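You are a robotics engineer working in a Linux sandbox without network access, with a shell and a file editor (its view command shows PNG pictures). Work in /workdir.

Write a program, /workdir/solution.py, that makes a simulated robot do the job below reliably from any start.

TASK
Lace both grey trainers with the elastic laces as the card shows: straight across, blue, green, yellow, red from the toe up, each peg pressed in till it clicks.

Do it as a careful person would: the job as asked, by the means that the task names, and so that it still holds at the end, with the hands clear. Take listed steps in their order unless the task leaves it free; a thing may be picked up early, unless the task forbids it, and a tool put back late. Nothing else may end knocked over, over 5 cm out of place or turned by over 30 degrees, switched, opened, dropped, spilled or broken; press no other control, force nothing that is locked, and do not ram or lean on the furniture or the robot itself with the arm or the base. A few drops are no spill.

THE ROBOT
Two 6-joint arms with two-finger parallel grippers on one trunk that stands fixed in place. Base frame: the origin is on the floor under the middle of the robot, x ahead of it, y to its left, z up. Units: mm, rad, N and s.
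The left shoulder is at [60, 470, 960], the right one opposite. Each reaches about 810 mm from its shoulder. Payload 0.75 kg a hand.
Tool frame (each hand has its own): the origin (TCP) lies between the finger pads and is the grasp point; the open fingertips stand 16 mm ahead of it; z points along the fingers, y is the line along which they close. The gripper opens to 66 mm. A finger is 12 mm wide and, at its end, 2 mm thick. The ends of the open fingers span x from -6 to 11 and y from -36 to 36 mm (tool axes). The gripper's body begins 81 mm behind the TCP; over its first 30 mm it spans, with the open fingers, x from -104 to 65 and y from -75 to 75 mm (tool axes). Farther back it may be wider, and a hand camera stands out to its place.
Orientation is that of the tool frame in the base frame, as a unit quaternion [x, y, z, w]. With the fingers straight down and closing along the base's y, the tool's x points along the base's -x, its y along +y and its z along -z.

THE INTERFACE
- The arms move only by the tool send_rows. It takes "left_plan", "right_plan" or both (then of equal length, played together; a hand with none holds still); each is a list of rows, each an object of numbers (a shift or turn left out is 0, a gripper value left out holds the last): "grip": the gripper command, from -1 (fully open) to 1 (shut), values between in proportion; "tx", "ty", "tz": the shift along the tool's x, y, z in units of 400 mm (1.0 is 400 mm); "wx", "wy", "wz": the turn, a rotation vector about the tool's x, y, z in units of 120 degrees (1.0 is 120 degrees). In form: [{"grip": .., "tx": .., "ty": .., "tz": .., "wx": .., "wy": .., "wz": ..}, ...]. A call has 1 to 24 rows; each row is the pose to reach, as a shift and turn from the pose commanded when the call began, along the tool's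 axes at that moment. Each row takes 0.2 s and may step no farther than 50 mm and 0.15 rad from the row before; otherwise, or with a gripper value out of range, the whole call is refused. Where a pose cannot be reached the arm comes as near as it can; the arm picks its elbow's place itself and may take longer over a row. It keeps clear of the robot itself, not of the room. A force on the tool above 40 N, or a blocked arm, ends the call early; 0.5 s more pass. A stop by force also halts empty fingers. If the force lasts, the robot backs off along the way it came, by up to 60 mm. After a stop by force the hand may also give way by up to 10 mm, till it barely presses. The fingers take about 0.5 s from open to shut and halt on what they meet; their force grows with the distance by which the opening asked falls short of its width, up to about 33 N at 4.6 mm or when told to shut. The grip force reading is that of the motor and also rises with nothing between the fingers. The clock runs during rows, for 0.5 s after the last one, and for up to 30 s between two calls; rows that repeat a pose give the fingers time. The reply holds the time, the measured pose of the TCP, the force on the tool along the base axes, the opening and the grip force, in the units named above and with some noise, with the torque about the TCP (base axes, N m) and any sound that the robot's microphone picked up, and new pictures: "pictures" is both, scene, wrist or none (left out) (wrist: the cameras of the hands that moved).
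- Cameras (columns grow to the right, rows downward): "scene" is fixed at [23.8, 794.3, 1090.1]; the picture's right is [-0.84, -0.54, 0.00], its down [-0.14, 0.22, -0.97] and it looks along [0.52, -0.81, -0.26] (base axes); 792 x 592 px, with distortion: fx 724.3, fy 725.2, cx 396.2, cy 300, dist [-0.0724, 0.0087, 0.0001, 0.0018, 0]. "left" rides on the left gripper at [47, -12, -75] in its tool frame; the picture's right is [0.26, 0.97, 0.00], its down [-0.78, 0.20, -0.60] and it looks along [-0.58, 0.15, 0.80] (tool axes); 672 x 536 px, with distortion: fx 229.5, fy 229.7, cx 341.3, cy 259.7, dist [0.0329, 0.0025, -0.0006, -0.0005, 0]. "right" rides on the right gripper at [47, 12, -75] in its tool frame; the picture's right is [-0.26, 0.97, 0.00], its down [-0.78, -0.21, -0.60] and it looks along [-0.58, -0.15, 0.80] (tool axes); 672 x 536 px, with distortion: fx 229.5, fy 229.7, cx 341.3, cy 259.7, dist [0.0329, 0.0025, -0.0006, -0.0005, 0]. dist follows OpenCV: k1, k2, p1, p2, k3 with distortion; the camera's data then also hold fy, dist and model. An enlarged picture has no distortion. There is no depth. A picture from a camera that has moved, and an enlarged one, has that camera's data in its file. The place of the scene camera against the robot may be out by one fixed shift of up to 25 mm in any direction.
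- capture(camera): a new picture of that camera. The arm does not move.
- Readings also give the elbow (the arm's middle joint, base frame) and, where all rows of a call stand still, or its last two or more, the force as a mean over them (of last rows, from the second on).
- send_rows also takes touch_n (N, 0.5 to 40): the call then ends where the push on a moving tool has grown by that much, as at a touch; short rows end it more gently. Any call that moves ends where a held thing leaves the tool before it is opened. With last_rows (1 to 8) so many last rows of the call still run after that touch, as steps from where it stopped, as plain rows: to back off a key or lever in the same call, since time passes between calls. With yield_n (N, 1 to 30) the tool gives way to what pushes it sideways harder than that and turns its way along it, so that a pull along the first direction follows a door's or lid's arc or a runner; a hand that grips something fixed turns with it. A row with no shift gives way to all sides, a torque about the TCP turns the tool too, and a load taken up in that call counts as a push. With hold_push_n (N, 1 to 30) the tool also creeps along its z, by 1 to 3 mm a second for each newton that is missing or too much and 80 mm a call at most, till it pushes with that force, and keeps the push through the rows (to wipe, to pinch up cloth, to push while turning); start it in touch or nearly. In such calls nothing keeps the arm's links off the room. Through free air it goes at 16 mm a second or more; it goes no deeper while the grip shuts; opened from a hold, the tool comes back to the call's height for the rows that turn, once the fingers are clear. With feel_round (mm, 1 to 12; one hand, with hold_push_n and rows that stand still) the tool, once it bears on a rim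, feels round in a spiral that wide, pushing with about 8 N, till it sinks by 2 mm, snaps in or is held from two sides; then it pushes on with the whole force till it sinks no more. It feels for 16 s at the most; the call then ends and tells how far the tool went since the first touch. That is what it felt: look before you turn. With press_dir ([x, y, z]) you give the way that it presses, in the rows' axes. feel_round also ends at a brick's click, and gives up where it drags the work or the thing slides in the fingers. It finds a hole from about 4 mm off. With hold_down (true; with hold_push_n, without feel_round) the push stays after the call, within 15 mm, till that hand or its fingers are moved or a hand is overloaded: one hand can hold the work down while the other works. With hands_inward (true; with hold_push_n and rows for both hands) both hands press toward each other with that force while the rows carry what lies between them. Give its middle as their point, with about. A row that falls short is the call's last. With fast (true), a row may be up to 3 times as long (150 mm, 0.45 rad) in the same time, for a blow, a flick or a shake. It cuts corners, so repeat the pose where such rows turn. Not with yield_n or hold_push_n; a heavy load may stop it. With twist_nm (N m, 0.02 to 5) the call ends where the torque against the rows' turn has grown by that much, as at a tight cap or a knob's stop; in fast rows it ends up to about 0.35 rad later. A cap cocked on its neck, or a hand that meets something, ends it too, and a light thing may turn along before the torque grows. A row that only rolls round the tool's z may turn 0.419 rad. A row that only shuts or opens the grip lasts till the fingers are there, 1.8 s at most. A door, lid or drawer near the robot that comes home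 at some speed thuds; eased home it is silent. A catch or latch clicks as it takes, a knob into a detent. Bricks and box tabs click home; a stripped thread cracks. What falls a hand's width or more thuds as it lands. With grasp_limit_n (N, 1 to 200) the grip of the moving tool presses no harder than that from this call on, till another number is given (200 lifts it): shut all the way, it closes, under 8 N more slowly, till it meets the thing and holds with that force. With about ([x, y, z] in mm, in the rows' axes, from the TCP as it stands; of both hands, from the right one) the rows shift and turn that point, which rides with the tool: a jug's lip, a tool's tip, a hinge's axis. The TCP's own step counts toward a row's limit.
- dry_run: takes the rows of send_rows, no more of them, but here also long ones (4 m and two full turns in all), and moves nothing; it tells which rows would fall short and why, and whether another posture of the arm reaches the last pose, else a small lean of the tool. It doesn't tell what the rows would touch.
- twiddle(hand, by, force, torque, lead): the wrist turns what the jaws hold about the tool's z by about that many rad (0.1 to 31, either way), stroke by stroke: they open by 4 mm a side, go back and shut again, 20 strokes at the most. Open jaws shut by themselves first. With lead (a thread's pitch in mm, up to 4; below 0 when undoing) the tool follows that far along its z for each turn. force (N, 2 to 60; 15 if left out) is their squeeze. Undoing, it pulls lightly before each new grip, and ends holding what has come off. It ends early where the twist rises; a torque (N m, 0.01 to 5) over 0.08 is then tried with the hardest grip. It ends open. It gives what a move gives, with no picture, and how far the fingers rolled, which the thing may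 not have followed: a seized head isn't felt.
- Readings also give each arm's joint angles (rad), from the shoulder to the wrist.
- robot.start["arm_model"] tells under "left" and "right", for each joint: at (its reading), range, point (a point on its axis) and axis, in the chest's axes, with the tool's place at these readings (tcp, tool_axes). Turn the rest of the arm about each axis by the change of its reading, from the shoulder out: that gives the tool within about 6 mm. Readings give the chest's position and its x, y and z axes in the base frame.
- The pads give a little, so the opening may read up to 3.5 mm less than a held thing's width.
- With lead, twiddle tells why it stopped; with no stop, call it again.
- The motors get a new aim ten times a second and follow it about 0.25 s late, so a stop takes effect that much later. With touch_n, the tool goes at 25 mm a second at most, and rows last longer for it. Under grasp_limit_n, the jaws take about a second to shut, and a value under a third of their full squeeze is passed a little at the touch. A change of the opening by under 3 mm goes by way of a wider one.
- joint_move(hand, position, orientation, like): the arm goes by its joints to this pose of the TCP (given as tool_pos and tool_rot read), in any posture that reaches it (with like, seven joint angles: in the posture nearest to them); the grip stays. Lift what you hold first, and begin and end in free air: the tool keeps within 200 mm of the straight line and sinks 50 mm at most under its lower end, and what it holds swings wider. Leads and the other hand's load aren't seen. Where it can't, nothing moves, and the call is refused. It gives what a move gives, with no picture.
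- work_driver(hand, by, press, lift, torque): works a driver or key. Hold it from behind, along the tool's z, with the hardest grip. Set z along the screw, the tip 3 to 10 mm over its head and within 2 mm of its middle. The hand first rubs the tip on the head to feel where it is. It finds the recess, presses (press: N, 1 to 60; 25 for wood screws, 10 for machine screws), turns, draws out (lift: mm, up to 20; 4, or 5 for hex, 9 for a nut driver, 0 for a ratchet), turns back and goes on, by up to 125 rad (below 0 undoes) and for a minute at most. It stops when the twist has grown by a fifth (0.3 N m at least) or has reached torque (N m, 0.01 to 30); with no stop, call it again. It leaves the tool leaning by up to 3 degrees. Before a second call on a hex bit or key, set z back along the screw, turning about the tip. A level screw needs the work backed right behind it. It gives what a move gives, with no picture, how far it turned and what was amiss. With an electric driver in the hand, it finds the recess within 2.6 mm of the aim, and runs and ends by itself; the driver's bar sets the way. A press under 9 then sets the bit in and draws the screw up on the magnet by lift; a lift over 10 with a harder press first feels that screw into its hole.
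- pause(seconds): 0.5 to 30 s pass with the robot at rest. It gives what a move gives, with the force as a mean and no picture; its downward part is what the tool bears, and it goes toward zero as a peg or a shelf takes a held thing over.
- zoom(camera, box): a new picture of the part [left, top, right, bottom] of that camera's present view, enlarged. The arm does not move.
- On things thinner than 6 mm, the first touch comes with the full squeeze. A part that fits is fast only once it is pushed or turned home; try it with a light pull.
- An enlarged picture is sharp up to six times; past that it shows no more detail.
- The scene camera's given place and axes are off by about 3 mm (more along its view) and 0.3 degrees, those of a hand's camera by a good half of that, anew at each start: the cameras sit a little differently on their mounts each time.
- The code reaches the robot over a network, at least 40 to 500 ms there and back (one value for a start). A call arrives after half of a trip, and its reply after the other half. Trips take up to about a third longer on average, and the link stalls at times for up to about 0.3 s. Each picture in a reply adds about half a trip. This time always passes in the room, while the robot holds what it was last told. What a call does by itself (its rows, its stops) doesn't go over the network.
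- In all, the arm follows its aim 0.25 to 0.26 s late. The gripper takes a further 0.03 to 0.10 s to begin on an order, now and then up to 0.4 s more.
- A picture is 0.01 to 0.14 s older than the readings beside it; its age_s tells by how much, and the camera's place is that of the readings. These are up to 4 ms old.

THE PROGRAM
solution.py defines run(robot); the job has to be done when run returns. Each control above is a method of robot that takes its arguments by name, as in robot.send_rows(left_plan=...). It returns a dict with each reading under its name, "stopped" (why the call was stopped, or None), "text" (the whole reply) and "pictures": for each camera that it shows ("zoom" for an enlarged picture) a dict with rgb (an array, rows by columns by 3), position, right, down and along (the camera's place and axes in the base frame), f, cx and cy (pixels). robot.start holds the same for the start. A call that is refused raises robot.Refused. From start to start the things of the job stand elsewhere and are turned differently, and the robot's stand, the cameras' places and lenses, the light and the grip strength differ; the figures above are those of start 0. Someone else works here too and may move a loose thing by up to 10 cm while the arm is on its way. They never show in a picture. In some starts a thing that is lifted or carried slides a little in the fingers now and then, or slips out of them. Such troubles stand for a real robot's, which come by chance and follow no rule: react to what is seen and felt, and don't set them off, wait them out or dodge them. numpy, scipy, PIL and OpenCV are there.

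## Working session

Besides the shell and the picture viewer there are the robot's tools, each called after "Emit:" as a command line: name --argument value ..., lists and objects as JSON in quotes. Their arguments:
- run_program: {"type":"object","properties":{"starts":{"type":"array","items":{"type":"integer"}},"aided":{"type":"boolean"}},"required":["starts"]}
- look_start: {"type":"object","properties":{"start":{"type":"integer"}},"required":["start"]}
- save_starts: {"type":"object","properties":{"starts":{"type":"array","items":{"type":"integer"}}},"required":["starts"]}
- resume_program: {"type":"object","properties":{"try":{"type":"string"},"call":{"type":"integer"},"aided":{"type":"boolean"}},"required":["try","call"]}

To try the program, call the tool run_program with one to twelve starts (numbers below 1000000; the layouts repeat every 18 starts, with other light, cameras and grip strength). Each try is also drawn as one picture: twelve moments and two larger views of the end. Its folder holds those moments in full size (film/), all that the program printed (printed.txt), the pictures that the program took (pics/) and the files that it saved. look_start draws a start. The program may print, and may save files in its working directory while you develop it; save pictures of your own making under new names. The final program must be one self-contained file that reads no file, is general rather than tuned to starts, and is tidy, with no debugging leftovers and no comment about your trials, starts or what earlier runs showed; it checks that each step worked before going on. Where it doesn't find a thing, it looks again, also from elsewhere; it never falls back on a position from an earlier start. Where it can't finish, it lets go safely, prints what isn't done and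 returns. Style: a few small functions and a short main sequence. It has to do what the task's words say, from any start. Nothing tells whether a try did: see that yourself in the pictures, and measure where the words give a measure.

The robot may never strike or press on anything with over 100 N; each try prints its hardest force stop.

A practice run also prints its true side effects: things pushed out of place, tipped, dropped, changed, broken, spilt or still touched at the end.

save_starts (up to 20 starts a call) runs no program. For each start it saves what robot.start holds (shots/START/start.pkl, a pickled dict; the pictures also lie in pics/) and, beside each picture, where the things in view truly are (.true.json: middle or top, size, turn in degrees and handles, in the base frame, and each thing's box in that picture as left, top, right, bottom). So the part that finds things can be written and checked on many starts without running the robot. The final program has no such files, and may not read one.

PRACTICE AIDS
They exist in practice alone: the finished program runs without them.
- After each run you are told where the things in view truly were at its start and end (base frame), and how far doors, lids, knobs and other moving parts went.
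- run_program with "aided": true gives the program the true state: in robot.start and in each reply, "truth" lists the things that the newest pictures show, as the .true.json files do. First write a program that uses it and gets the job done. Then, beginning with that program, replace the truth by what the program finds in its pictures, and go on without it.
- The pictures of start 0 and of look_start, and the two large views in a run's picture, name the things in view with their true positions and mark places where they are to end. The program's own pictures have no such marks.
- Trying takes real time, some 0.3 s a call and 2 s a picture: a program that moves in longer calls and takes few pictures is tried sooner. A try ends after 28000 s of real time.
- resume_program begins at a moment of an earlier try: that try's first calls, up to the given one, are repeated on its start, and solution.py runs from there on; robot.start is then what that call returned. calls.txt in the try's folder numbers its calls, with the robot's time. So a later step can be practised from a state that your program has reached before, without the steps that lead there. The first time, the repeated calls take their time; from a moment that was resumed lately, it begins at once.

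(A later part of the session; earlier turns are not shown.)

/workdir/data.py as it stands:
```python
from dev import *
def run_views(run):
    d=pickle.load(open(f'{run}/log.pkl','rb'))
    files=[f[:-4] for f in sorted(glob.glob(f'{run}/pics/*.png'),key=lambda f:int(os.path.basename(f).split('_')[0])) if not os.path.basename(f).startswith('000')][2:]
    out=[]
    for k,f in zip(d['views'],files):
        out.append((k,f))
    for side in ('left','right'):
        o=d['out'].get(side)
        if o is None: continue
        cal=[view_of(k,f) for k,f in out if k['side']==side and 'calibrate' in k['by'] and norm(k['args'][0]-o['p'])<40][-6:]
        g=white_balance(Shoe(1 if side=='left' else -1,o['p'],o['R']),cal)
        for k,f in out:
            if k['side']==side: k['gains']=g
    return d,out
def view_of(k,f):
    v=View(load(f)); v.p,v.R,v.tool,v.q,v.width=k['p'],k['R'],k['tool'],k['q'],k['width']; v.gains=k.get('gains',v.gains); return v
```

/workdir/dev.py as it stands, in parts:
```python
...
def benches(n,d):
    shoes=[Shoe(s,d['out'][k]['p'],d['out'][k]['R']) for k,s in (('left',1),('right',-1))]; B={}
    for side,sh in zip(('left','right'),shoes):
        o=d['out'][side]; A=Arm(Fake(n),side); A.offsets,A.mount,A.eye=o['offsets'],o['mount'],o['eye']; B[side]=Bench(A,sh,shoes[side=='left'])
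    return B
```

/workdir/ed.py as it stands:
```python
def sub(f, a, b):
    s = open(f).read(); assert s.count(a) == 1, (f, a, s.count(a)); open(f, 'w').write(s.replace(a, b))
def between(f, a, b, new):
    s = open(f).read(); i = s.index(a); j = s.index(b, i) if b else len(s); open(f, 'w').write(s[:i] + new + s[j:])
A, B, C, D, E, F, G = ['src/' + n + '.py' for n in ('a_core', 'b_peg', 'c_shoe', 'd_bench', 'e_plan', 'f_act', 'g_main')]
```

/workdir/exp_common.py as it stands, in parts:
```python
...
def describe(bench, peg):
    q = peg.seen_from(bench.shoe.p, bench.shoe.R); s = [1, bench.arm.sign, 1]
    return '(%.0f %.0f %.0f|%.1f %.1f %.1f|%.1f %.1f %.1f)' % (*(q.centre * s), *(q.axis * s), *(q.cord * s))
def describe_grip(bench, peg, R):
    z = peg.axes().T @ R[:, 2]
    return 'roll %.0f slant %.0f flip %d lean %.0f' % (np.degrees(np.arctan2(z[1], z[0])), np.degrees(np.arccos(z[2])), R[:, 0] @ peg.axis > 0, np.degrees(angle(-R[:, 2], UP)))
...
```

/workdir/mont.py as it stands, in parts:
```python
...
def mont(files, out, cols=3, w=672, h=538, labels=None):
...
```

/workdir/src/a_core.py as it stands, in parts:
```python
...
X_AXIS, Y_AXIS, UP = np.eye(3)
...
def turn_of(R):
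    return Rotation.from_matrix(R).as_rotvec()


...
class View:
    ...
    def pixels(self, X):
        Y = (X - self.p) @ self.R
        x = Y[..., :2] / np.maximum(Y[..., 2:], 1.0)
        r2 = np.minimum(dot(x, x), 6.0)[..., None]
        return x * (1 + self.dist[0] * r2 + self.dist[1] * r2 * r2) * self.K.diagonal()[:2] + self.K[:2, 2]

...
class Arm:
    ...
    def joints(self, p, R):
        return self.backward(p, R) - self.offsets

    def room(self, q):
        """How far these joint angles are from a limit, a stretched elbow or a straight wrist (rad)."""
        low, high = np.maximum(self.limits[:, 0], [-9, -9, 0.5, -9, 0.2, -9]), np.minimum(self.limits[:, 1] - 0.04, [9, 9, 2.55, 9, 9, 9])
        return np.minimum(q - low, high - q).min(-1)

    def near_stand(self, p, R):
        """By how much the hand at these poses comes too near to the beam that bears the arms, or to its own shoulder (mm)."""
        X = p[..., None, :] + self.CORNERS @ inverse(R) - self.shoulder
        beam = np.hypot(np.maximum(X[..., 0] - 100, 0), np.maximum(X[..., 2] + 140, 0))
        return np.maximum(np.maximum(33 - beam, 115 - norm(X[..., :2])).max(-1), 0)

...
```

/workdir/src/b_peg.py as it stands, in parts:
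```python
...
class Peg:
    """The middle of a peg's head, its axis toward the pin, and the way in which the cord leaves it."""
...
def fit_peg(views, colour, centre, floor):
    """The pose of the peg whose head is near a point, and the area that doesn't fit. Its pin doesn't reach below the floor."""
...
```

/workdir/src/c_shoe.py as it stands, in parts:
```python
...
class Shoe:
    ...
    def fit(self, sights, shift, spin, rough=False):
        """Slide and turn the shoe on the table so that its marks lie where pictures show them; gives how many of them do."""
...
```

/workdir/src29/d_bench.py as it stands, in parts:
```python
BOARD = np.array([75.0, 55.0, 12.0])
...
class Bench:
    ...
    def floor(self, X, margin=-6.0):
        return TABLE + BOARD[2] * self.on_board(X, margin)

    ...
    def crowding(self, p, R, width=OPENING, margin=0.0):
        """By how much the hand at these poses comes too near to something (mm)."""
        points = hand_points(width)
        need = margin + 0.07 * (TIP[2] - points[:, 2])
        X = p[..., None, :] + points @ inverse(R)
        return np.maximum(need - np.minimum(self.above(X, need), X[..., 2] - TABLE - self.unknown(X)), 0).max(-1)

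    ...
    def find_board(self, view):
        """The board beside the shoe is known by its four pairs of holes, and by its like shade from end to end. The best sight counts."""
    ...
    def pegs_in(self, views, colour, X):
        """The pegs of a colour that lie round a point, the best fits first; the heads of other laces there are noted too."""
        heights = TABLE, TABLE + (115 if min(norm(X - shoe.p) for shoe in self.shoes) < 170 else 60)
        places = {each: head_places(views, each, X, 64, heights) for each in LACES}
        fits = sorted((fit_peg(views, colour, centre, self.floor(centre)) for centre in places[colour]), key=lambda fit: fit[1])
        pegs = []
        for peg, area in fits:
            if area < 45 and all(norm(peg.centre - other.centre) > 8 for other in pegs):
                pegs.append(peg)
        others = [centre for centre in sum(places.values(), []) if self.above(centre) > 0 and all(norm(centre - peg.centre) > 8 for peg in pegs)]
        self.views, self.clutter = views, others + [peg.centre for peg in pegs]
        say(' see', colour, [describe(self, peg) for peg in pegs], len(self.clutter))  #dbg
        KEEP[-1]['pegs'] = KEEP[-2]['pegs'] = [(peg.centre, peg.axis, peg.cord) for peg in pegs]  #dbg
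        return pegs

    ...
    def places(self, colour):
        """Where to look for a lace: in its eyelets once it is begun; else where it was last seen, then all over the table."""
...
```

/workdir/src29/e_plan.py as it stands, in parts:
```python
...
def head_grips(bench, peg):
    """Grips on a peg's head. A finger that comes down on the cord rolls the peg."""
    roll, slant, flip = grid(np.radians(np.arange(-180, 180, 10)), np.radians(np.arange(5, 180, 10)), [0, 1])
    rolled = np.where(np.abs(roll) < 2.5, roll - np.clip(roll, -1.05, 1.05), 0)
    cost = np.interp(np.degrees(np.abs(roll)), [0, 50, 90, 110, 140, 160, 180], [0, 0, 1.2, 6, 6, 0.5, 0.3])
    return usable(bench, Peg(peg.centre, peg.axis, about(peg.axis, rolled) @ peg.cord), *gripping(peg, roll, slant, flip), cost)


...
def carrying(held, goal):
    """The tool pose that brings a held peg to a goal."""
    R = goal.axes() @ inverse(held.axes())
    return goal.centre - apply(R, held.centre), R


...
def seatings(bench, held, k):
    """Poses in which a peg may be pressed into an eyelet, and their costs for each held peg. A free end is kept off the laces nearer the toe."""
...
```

View /workdir/v/a.png

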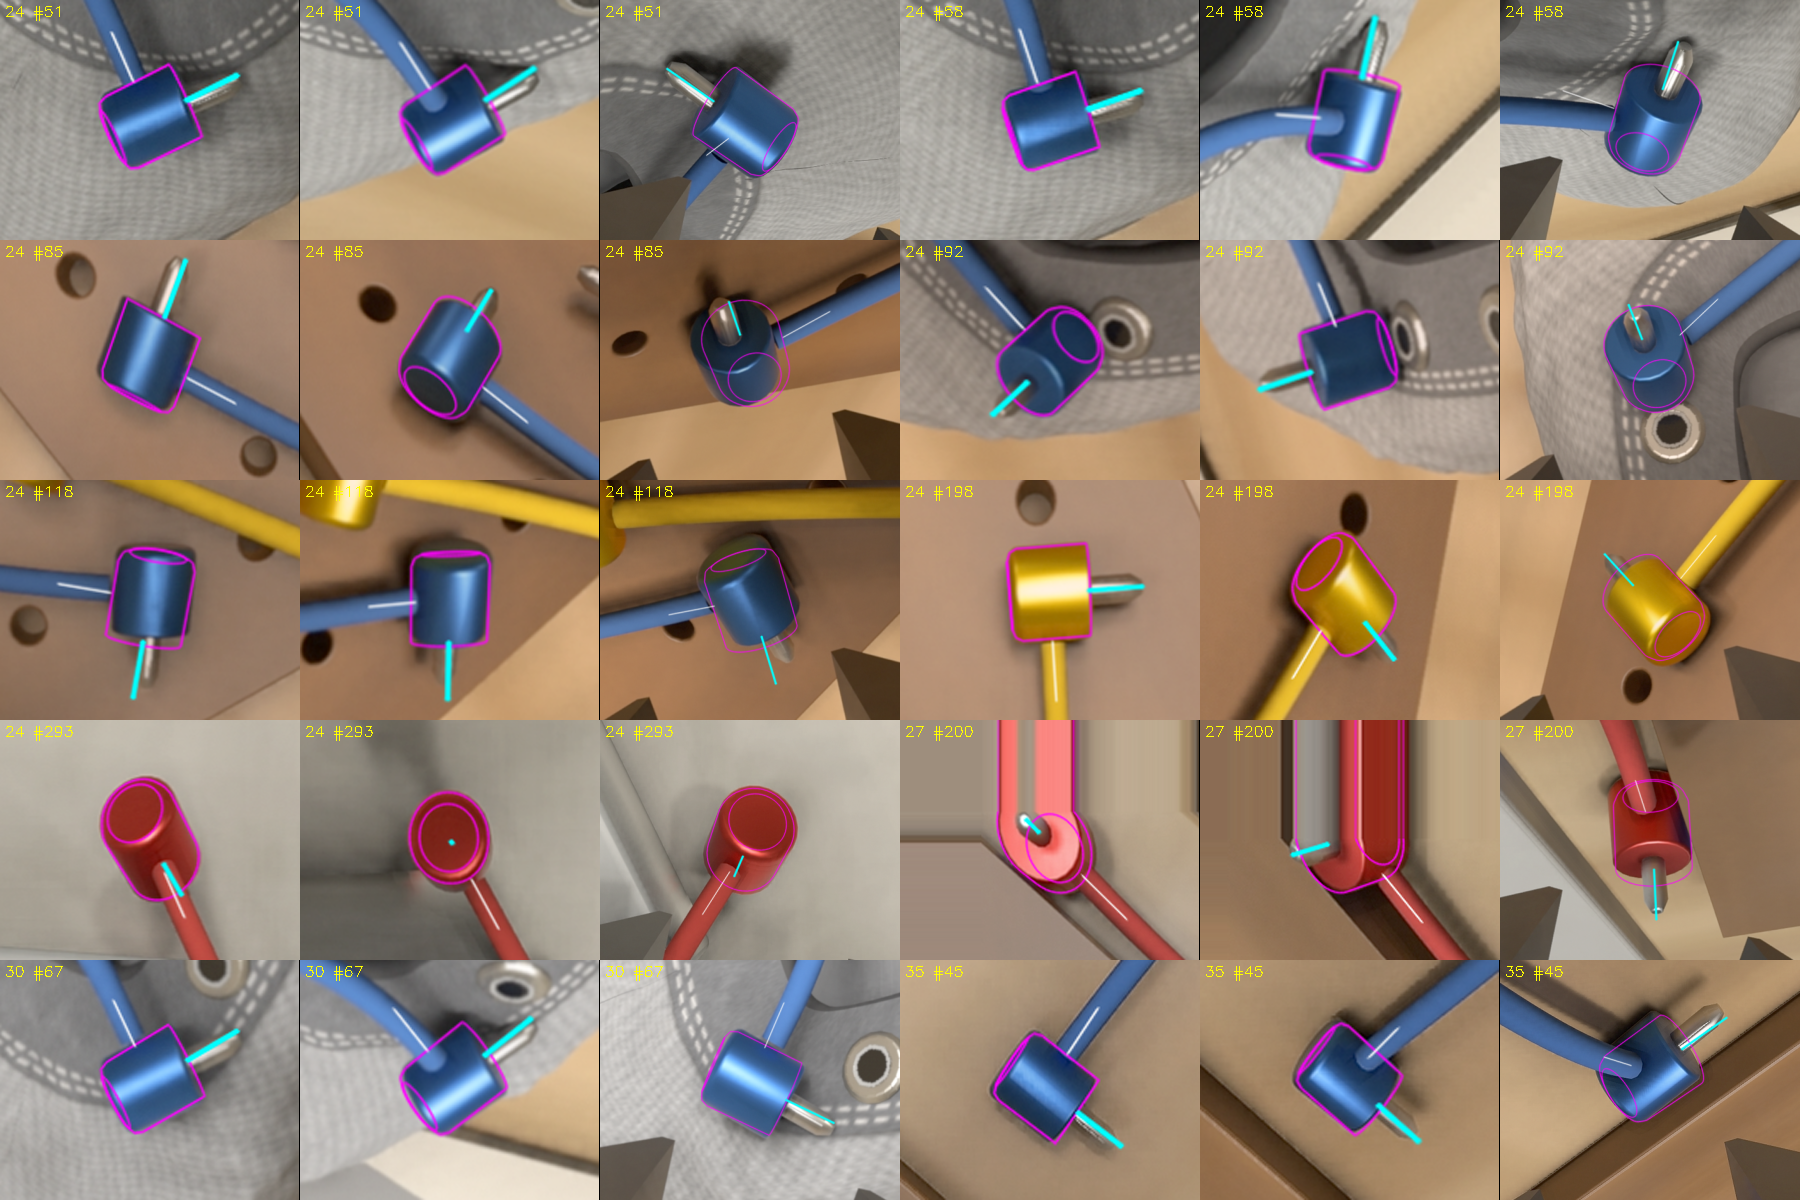

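```bash
cd /workdir && cat > p2.py <<'E'
from ed import *
sub(D, "        fits = sorted((fit_peg(views, colour, centre, self.floor(centre)) for centre in places[colour]), key=lambda fit: fit[1])\n",
"""        centres = [fit_peg(views, colour, centre, self.floor(centre))[0].centre for centre in places[colour]]
        fits = sorted((fit_peg(views, colour, centre, self.floor(centre)) for centre in centres), key=lambda fit: fit[1])
""")
E
python3 p2.py; awk '$1>=1721 && $1<=1950' runs/029_start34/log.txt | cut -c1-200; grep calibrated runs/029_start34/log.txt;  grep calibrated runs/029_start24/log.txt
```

```text
1721 #264   shoe [[2, 3, 4, 5, 6], [1, 2, 3, 4, 5, 6]] [-0.6  0.3] 1.1 [0.2 0.2 0.5 0.3 0.1 0.1 0.2 0.2 0.  0.3 0.5]
1721 #264  see red ['(-36 -33 11|-0.1 0.5 -0.9|-0.4 0.8 0.5)', '(-36 32 13|-0.1 -0.3 -1.0|0.3 -0.9 0.2)'] 5
1721 #264   seated 6 True [-0.  -0.1  0.5] 9.0
1721 #264   seated 7 True [0.  0.  0.6] 5.0
1721 #264 LACE left red 1
1732 #266  see red ['(75 103 -72|-0.9 -0.3 -0.1|0.3 -0.9 -0.0)', '(105 41 -72|-0.9 -0.5 -0.0|-0.5 0.8 -0.1)'] 2
1732 #266   plan 0 10.5 1000.0 roll 90 slant 65 flip 0 lean 22
1732 #266   plan 5 10.5 4.6 roll 90 slant 65 flip 0 lean 22
1732 #266   plan 11 0.8 1.0 roll 90 slant 77 flip 1 lean 10
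1732 #266   plan 11 1.1 0.0 roll -116 slant 87 flip 0 lean 35
1732 #266  take 7 cord roll -116 slant 87 flip 0 lean 35 right
1737 #267   track [ 0.1 -0.   0. ] 13
1744 #267   at [-0.6  0.7 -0.3] 2 width 1.8
1746 #267  lay (24 143 -58|0.4 -0.9 -0.0|-0.9 -0.4 -0.0)
1774 #269  see red ['(23 139 -71|-0.3 1.0 0.0|-0.9 -0.3 0.3)', '(-41 118 -59|-0.3 0.9 0.0|0.9 0.3 -0.1)'] 2
1774 #269   plan 0 0.9 11.7 roll -80 slant 75 flip 1 lean 16
1774 #269   plan 5 0.6 1.5 roll -70 slant 85 flip 1 lean 16
1774 #269  take 7 False roll -70 slant 85 flip 1 lean 16 right
1779 #270   track [-0.2 -0.3 -0.2] 9
1788 #270   at [-1.4 -0.3 -0.3] 2 width 10.6
1790 #271   held [ 5.8 -0.  14.2] was [ 5.8 14.2] [-88. -85.   5.] 1 10.6 
1790 #271  lay (24 143 -58|0.4 -0.9 -0.0|-0.9 -0.4 -0.0)
1821 #273  see red ['(-38 120 -60|0.3 -1.0 0.0|1.0 0.3 0.0)'] 1
1828 #275  see red ['(-38 121 -60|0.3 -1.0 0.0|1.0 0.3 -0.1)', '(26 140 -71|0.0 -0.0 1.0|-1.0 -0.2 -0.0)'] 2
1828 #275   plan 0 1.7 18.6 roll 90 slant 45 flip 0 lean 47
1828 #275   plan 5 0.9 2.5 roll 80 slant 85 flip 1 lean 9
1828 #275  take 7 False roll 80 slant 85 flip 1 lean 9 right
1833 #276   track [-0.1 -0.6  0.2] 13
1840 #276   at [-1.2  0.5 -0.2] 0 width 10.7
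1841 #277   held [ 5.4 -0.1 13.4] was [ 5.6 14.1] [-87. -85.   1.] 1 10.7 
1841 #277  lay (-32 121 -59|0.4 -0.9 -0.0|0.9 0.4 0.0)
1880 #279  see red ['(-31 117 -60|0.4 -0.9 0.0|0.9 0.4 -0.1)', '(31 146 -73|0.4 -0.8 0.4|-0.9 -0.3 0.4)'] 2
1880 #279   plan 0 2.5 18.6 roll 90 slant 45 flip 0 lean 47
1880 #279   plan 5 0.6 2.5 roll 70 slant 95 flip 0 lean 15
1880 #279  take 7 False roll 70 slant 95 flip 0 lean 15 right
1885 #280   track [-0.  -0.3  0. ] 6
1894 #280   at [1.3 0.2 0.3] 2 width 10.7
1895 #281   held [ 2.4 -0.1 13.5] was [ 1.5 13.5] [91. 95.  2.] 1 10.7 
1895 #281  lay (-34 136 -59|-0.1 -1.0 -0.0|1.0 -0.1 0.0)
1921 #283  see red ['(39 124 -73|-0.1 -1.0 0.0|-1.0 0.2 0.3)', '(-29 133 -60|-0.1 -1.0 0.0|1.0 -0.1 -0.1)'] 2
1921 #283   plan 0 0.9 18.6 roll 80 slant 45 flip 0 lean 47
1921 #283   plan 5 0.6 2.5 roll 70 slant 95 flip 1 lean 13
1921 #283  take 7 False roll 70 slant 95 flip 1 lean 13 right
1927 #284   track [-0.3 -0.3  0.2] 6
1934 #284   at [ 0.4 -0.1 -1.2] 0 width 10.5
1936 #285   held [ 4.  -0.  14.9] was [ 4.  14.9] [-93. -95.   1.] 0 10.5 
1936 #285  lay (-34 136 -59|-0.1 -1.0 -0.0|1.0 -0.1 0.0)
70 #14 calibrated left 10 0.16 [422.4  39.1 818.6]
118 #25 calibrated right 10 0.09 [ 420.5 -136.1  818.6]
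173 #38 calibrated right 10 0.18 [421.3  40.3 818.6]
73 #16 calibrated left 10 0.11 [524.4  91.1 818.6]
131 #32 calibrated right 8 0.27 [510.1 -73.3 818.6]
```

```bash
cd /workdir && cat > t68.py <<'E'
from data import *
d,vs=run_views('runs/029_start34'); B=benches(34,d)['right']; B.shoe.clicked[2:6]=True; B.other.clicked[2:]=True
print(B.shoe.p,np.degrees(turn_of(B.shoe.R)),B.other.p)
g=Peg(*vs[282][0]['pegs'][1]); B.focus=g.centre
for kk,f in vs:
    if kk['side']=='right' and 'overlook' in kk['by'] and B.board_score<6: B.board_score=max(B.board_score,5); B.find_board(view_of(kk,f))
p,R,held,cost=head_grips(B,g)
for k in (7,6):
    goals,further=seatings(B,held,k)
    tot=cost+further.min(1)
    for i in np.argsort(tot)[:5]:
        j=further[i].argmin(); P,Q=carrying(held[i],goals[j]); q=B.arm.joints(P,Q)
        print(k,describe_grip(B,g,R[i]),cost[i].round(1),further[i,j].round(1),'room',B.arm.room(q).round(2),'stand',B.arm.near_stand(P,Q).round(1),B.arm.near_stand(P+25*UP,Q).round(1),'crowd',B.crowding(P,Q,15).round(1),q,Q[:,2])
E
python3 t68.py
```

```text
[ 420.47 -136.12  818.58] [0.29 0.23 0.04] [422.39  39.14 818.63]
7 roll 70 slant 105 flip 1 lean 18 0.6 1000.0 room -0.63 stand 0.0 0.0 crowd 222.5 [ 1.04  1.81  0.19 -2.34  2.5   1.06] [ 0.11 -0.69  0.72]
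7 roll 70 slant 105 flip 0 lean 18 0.6 1000.0 room -0.64 stand 0.0 0.0 crowd 227.4 [ 1.04  1.82  0.19 -2.33  2.5  -2.07] [ 0.11 -0.69  0.72]
7 roll 70 slant 95 flip 1 lean 13 0.6 1000.0 room -0.58 stand 0.0 0.0 crowd 198.6 [ 1.05  1.76  0.19 -2.14  2.56  1.18] [ 0.08 -0.8   0.59]
7 roll 70 slant 95 flip 0 lean 13 0.6 1000.0 room -0.59 stand 0.0 0.0 crowd 202.3 [ 1.05  1.77  0.19 -2.13  2.56 -1.94] [ 0.08 -0.8   0.59]
7 roll 70 slant 85 flip 0 lean 14 0.8 1000.0 room -0.53 stand 0.0 0.0 crowd 175.2 [ 1.06  1.72  0.19 -1.9   2.61 -1.78] [ 0.06 -0.89  0.44]
6 roll 80 slant 55 flip 0 lean 37 0.9 0.4 room 0.15 stand 0.0 0.0 crowd 0.0 [ 0.85  0.3   2.4  -2.74  0.54  0.4 ] [ 0.67  0.46 -0.59]
6 roll 90 slant 55 flip 0 lean 38 1.5 0.4 room 0.15 stand 0.0 0.0 crowd 0.0 [ 0.85  0.3   2.4  -2.74  0.54  0.4 ] [ 0.67  0.46 -0.59]
6 roll 80 slant 45 flip 0 lean 47 0.9 1.0 room 0.17 stand 0.0 0.0 crowd 0.0 [0.6  0.31 2.38 2.49 0.54 0.94] [ 0.43  0.67 -0.6 ]
6 roll 80 slant 65 flip 0 lean 27 0.9 1.2 room 0.12 stand 0.0 0.0 crowd 0.0 [ 0.93  0.4   2.43 -2.61  0.83  0.37] [ 0.78  0.43 -0.46]
6 roll 90 slant 65 flip 0 lean 28 1.2 1.2 room 0.12 stand 0.0 0.0 crowd 0.0 [ 0.93  0.4   2.43 -2.61  0.83  0.37] [ 0.78  0.43 -0.46]
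```

```bash
cd /workdir && cat > t68.py <<'E'
from data import *
d,vs=run_views('runs/029_start34'); B=benches(34,d)['right']; B.shoe.clicked[2:6]=True; B.other.clicked[2:]=True
for kk,f in vs:
    if kk['side']=='right' and 'overlook' in kk['by'] and B.board_score<6: B.board_score=max(B.board_score,5); B.find_board(view_of(kk,f))
for g in vs[282][0]['pegs']:
  g=Peg(*g); B.focus=g.centre
  p,R,held,cost=head_grips(B,g); print(len(cost), describe(B,g))
  for k in (7,6):
    goals,further=seatings(B,held,k)
    tot=cost+further.min(1)
    for i in np.argsort(tot)[:6]:
        j=further[i].argmin(); P,Q=carrying(held[i],goals[j]); q=B.arm.joints(P,Q)
        if tot[i]<100: print(k,describe_grip(B,g,R[i]),cost[i].round(1),further[i,j].round(1),'room',B.arm.room(q).round(2),'stand',B.arm.near_stand(P,Q).round(1),B.arm.near_stand(P+25*UP,Q).round(1),'crowd',B.crowding(P,Q,15).round(1),q,Q[:,2])
E
python3 t68.py
```

```text
0 (31 138 -72|-0.0 -1.0 0.0|-1.0 0.0 0.3)
90 (-37 138 -60|0.0 -1.0 0.0|1.0 -0.0 -0.1)
6 roll 80 slant 55 flip 0 lean 37 0.9 0.4 room 0.15 stand 0.0 0.0 crowd 0.0 [ 0.85  0.3   2.4  -2.74  0.54  0.4 ] [ 0.67  0.46 -0.59]
6 roll 90 slant 55 flip 0 lean 38 1.5 0.4 room 0.15 stand 0.0 0.0 crowd 0.0 [ 0.85  0.3   2.4  -2.74  0.54  0.4 ] [ 0.67  0.46 -0.59]
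6 roll 80 slant 45 flip 0 lean 47 0.9 1.0 room 0.17 stand 0.0 0.0 crowd 0.0 [0.6  0.31 2.38 2.49 0.54 0.94] [ 0.43  0.67 -0.6 ]
6 roll 80 slant 65 flip 0 lean 27 0.9 1.2 room 0.12 stand 0.0 0.0 crowd 0.0 [ 0.93  0.4   2.43 -2.61  0.83  0.37] [ 0.78  0.43 -0.46]
6 roll 90 slant 65 flip 0 lean 28 1.2 1.2 room 0.12 stand 0.0 0.0 crowd 0.0 [ 0.93  0.4   2.43 -2.61  0.83  0.37] [ 0.78  0.43 -0.46]
6 roll 70 slant 55 flip 0 lean 39 2.5 0.4 room 0.15 stand 0.0 0.0 crowd 0.0 [ 0.85  0.3   2.4  -2.74  0.54  0.4 ] [ 0.67  0.46 -0.59]
```

```bash
cd /workdir && grep -n "board\|survey" runs/029_start34/log.txt | head -20; cat > t69.py <<'E'
from data import *
d,vs=run_views('runs/029_start34'); B=benches(34,d)['right']; ims=[];lab=[]
idx=[i for i,(kk,f) in enumerate(vs) if kk['side']=='right' and 'overlook' in kk['by']]; print([i+1 for i in idx])
B.board_score=5
for i in idx[:3]: B.find_board(view_of(*vs[i])); print(B.board_score,B.board)
for i in idx[:3]+idx[-2:]+[265,268,282]:
    v=view_of(*vs[i]); im=v.rgb.copy(); p,R=B.board
    cv2.polylines(im,[v.pixels(p+np.array([[1,1,0],[1,-1,0],[-1,-1,0],[-1,1,0]])*BOARD@R.T).astype(np.int32)],True,(255,0,255),2); ims.append(im); lab.append(str(i+1))
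mont(ims,'v/a.png',4,480,384,lab)
E
python3 t69.py
```

```text
5:77 #15 board 7.78 [-12.4 156.4 -66.6]
6:77 #15 survey 0 {'blue': array([-62., 274.]), 'green': array([112., 138.]), 'yellow': array([-123.,  213.]), 'red': array([-21., 290.])}
8:124 #26 board 7.83 [ -13.4 -156.5  -66.6]
9:128 #27 board 7.83 [ -13.4 -156.5  -66.6]
10:131 #28 board 7.98 [ -13.2 -155.6  -66.6]
11:131 #28 survey 2 {'blue': array([-55., -57.]), 'red': array([ 89., -77.]), 'green': array([-128., -115.]), 'yellow': array([  -5., -130.])}
[26, 27, 28, 221]
7.826679404065022 (array([ 407.04, -292.66,  752.  ]), array([[ 1.,  0.,  0.],
       [-0.,  1.,  0.],
       [ 0.,  0.,  1.]]))
7.826679404065022 (array([ 407.04, -292.66,  752.  ]), array([[ 1.,  0.,  0.],
       [-0.,  1.,  0.],
       [ 0.,  0.,  1.]]))
7.980153703628069 (array([ 407.23, -291.72,  752.  ]), array([[ 1.  ,  0.01,  0.  ],
       [-0.01,  1.  ,  0.  ],
       [ 0.  ,  0.  ,  1.  ]]))
```

View /workdir/v/a.png

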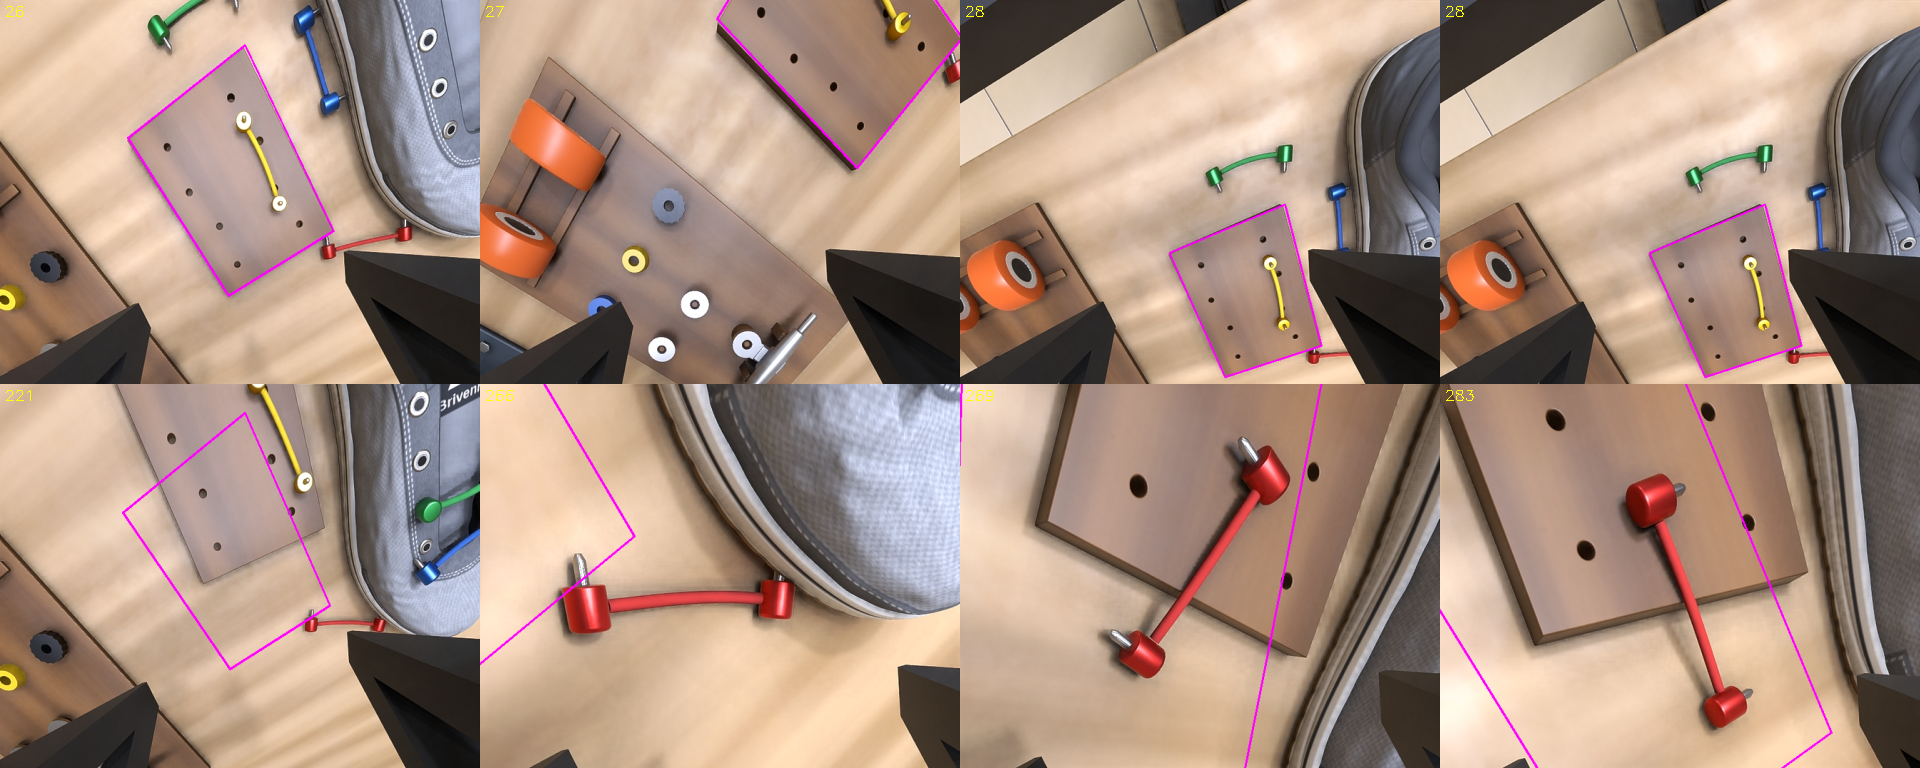

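```bash
cd /workdir && ls runs/029_start34 runs/029_start34/film; tail -5 runs/029_start34/printed.txt | cut -c1-600; awk '$1>=431 && $1<=1345' runs/029_start34/log.txt | grep -v "see blue\|shoe \[\|lace was not" | cut -c1-170 | head -90
```

```text
runs/029_start34:
calls.txt
film
film.png
log.pkl
log.txt
pics
printed.txt
solution.py

runs/029_start34/film:
00_0s.png
01_47s.png
02_121s.png
03_190s.png
04_302s.png
05_574s.png
06_710s.png
07_969s.png
08_1200s.png
09_1480s.png
10_2019s.png
11_2204s.png
time cap
cpu 117
431 #96 LACE left blue 0
444 #98   plan 0 0.8 1000.0 roll 70 slant 55 flip 0 lean 36
444 #98   plan 0 0.9 0.3 roll -80 slant 65 flip 0 lean 26
444 #98  take 1 True roll -80 slant 65 flip 0 lean 26 right
452 #99   track [-0.1 -0.1  0. ] 7
457 #99   at [ 0.4 -1.4  0.1] 0 width 10.4
463 #101   held [ 3.2 -0.1 13.8] was [ 2.5 14. ] [66. 65.  1.] 6 10.4 
478 #102   held [ 3.4 -0.1 13.6] was [ 3.2 13.8] [67. 66.  2.] 10 10.4 
478 #102   seat 1 [9. 0.] 0.3
493 #102   press 8 [[-0.4 1.1 11.4] 5 [0.2 0.5 7.2] [0.2 0.4 6.4] [0.4 0.7 6.0] [0.2 0.3 2.4] [0.1 0.5 -0.2]] [-4.  0. 12.] True
681 #154 LACE right blue 0
694 #156  see green ['(88 158 -73|0.6 0.8 -0.0|0.7 -0.6 -0.2)', '(134 118 -73|0.6 0.8 0.0|-0.8 0.6 -0.1)'] 2
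694 #156   plan 0 2.1 3.0 roll 80 slant 55 flip 0 lean 33
694 #156   plan 0 1.2 4.5 roll -90 slant 75 flip 0 lean 18
694 #156   plan 5 0.6 2.5 roll 70 slant 85 flip 0 lean 11
694 #156   plan 5 1.2 2.6 roll -90 slant 75 flip 0 lean 18
694 #156  take 2 True roll 80 slant 55 flip 0 lean 33 left
703 #157   track [-0.2  0.3  0.3] 8
710 #157   at [-0.1 -0.8 -0.5] 0 width 10.5
725 #162   held [ 2.5  0.1 13.8] was [ 3.1 14.8] [56. 55.  6.] 2 10.5 
744 #163   held [ 2.8  0.1 13. ] was [ 2.5 13.8] [55. 56.  6.] 4 10.5 
744 #163   seat 2 [29.  0.] 0.3
758 #163   press 8 [[0.8 0.2 10.4] 5 [0.9 0.6 8.8] [0.9 0.6 7.8] [0.9 0.4 7.7] [0.2 0.3 5.1] [0.4 0.3 3.0]] [ 2.  7. 13.] True
772 #165  see green ['(13 -28 4|-0.2 0.1 -1.0|0.5 0.9 -0.0)', '(39 27 1|-0.8 0.3 -0.5|-0.5 -0.9 0.1)'] 4
772 #165   seated 2 True [ 0.5  0.5 -0. ] 4.0
772 #165   plan 0 0.9 0.4 roll 80 slant 65 flip 0 lean 17
772 #165  take 3 True roll 80 slant 65 flip 0 lean 17 right
779 #166   track [ 0.  -0.1  0. ] 5
790 #166   at [-0.5  1.2  1.2] 5 width 10.6
797 #167   held [ 5.9  0.1 14.4] was [ 3.4 12.9] [76. 65.  6.] 4 10.6 
797 #167   no goal 23.7 10 [ 1.1  0.7  1.6 -1.6  0.6 -0.8]
797 #167  FAILED the peg sits too badly in the hand
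797 #167  lay (14 26 9|-0.9 -0.1 -0.4|0.1 -1.0 0.1)
813 #169  see green ['(33 29 1|-0.9 0.2 -0.4|-0.3 -1.0 0.1)', '(13 -28 4|-0.2 -0.0 -1.0|0.5 0.8 -0.1)'] 4
813 #169   seated 2 True [0.4 0.3 0.1] 8.0
813 #169   plan 0 3.0 0.4 roll 70 slant 65 flip 0 lean 24
813 #169  take 3 True roll 70 slant 65 flip 0 lean 24 right
818 #170   track [ 0.1 -0.3 -0.1] 6
830 #170   at [-0.5  1.4  0.5] 2 width 10.5
837 #171   held [ 3.9 -0.1 13.4] was [ 3.4 13.6] [73. 65. 11.] 3 10.5 
837 #171   seat 3 [18.  6.] 0.3
850 #171   press 16 [[0.0 0.1 11.4] 1 [-0.0 -0.2 8.0] [0.5 0.1 6.4] [0.5 0.2 6.3] [0.5 -0.1 5.7] [0.4 -1.1 4.7] [0.8 -0.3 4.4] [0.7 -0.4 4.0] [0.4 -0.8 3.9]] [ 5.  4. 18.
850 #172   held [ 4.   0.  13.6] was [ 3.9 13.4] [73. 73.  1.] 2 10.4 
850 #172   stall [ 0.4  0.5 -4. ]
850 #172  FAILED the peg stands in the eyelet without a click
864 #174  see green ['(13 -28 4|-0.2 0.1 -1.0|0.5 0.8 -0.0)', '(15 28 8|-0.2 -0.1 -1.0|0.3 -0.9 0.0)'] 5
864 #174   seated 2 True [0.2 0.3 0.2] 3.0
864 #174   seated 3 False [ 0.8  0.2 -4.5] 3.0
864 #174  tamp 3 1.1 14.0 [ 0.8  0.2 -4.5]
882 #174   press 8 [[-0.2 -0.1 10.1] 3 [-0.8 -2.3 4.0] [1.4 -1.8 4.1] [1.4 -2.2 3.6] [0.8 -2.5 2.4] [0.5 -2.5 -0.9]] [ 1.  1. 12.] True
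897 #176  see green ['(13 28 5|-0.2 -0.1 -1.0|0.5 -0.9 -0.0)', '(14 -28 4|-0.2 0.1 -1.0|0.3 0.9 0.0)'] 5
897 #176   seated 2 True [ 0.1  0.5 -0.6] 2.0
897 #176   seated 3 True [ 0.5 -0.  -0.2] 2.0
897 #176 LACE left green 1
908 #178  see green ['(-124 90 -72|0.9 0.3 -0.0|-0.3 0.9 -0.1)', '(-131 149 -72|1.0 -0.1 -0.0|-0.1 -1.0 -0.1)'] 2
908 #178   plan 0 1.2 1000.0 roll 90 slant 125 flip 1 lean 36
908 #178   plan 0 1.2 11.7 roll -90 slant 75 flip 0 lean 17
908 #178   plan 5 1.2 3.6 roll 90 slant 85 flip 0 lean 9
908 #178   plan 5 0.6 2.2 roll -70 slant 95 flip 0 lean 14
908 #178  take 3 False roll -70 slant 95 flip 0 lean 14 right
913 #179   track [ 0.4 -0.2 -0.1] 11
920 #179   at [-0.3 -0.8  0.1] 0 width 10.6
922 #180   held [ 2.9 -0.  13.8] was [ 3.1 13.6] [98. 95.  1.] 2 10.6 
922 #180  lay (-127 186 -71|-0.5 -0.9 -0.0|-0.9 0.5 -0.0)
950 #182  see green ['(-179 217 -71|-0.5 -0.9 -0.0|0.9 -0.5 -0.1)', '(-125 187 -72|-0.5 -0.9 -0.0|-0.9 0.5 -0.0)'] 2
950 #182   plan 0 1.9 1000.0 roll 90 slant 55 flip 0 lean 35
950 #182   plan 0 1.2 0.0 roll -90 slant 55 flip 0 lean 34
950 #182  take 3 True roll -90 slant 55 flip 0 lean 34 right
956 #183   track [-0.   0.1  0.3] 9
962 #183   at [ 0.2  0.3 -0.8] 0 width 10.6
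984 #189  FAILED the shoe was not found
984 #189  lay (-78 241 -70|-0.0 1.0 0.0|1.0 0.0 0.0)
1016 #191  see green ['(-13 241 -71|0.1 1.0 -0.1|-1.0 0.0 -0.1)', '(-73 239 -71|-0.1 1.0 -0.1|1.0 0.1 -0.1)'] 2
1016 #191   plan 0 0.6 1000.0 roll 70 slant 85 flip 1 lean 15
1016 #191   plan 0 0.9 0.0 roll -80 slant 55 flip 0 lean 29
1016 #191  take 3 True roll -80 slant 55 flip 0 lean 29 right
1022 #192   track [ 0.2  0.2 -0. ] 9
1029 #192   at [-1.  -0.  -0.7] 1 width 10.5
1037 #194   held [ 3.5  0.1 15.1] was [ 3.9 14.9] [59. 55.  6.] 1 10.5 
1055 #195   held [ 3.3  0.1 15.4] was [ 3.5 15.1] [63. 59.  2.] 1 10.5 
1055 #195   seat 3 [0. 0.] 0.3
1064 #195   press 8 [[0.2 -0.1 11.1] 0 [0.7 0.3 7.7] [0.3 0.1 7.1] [0.4 0.3 6.7] [0.4 0.1 4.5] [0.0 0.4 0.3]] [-1.  3. 11.] True
1075 #197  see green ['(14 -28 4|-0.2 0.1 -1.0|-0.2 1.0 0.2)', '(-0 31 7|0.6 0.2 -0.8|0.3 -1.0 -0.0)'] 4
1075 #197   seated 3 True [-0.1 -0.4  0.3] 2.0
1075 #197   plan 0 0.0 0.1 roll -40 slant 55 flip 0 lean 37
1075 #197  take 2 True roll -40 slant 55 flip 0 lean 37 right
1084 #198   track [-0.2 -0.3 -0.1] 7
1090 #198   at [ 0.4  0.6 -0.4] 0 width 10.3
1095 #199   held [-1.6  0.  12.8] was [ 2.6 14.7] [83. 55. 22.] 1 10.3 
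1095 #199   no goal 45.1 10 [0.3 0.9 1.4 1.1 1.5 1. ]
```

```bash
cd /workdir && cat > t69.py <<'E'
from data import *
d,vs=run_views('runs/029_start34'); B=benches(34,d)['right']; ims=[];lab=[]
idx=[i for i,(kk,f) in enumerate(vs) if kk['side']=='right' and 'overlook' in kk['by']]
B.board_score=5
for i in idx[:3]: B.find_board(view_of(*vs[i]))
for i in (96,97,98,176,177,178,180,181,182,185,186,189):
    v=view_of(*vs[i]); im=v.rgb.copy(); p,R=B.board
    cv2.polylines(im,[v.pixels(p+np.array([[1,1,0],[1,-1,0],[-1,-1,0],[-1,1,0]])*BOARD@R.T).astype(np.int32)],True,(255,0,255),2); ims.append(im); lab.append(str(i+1))
mont(ims,'v/a.png',4,480,384,lab)
E
python3 t69.py
```

```text
(no output)
```

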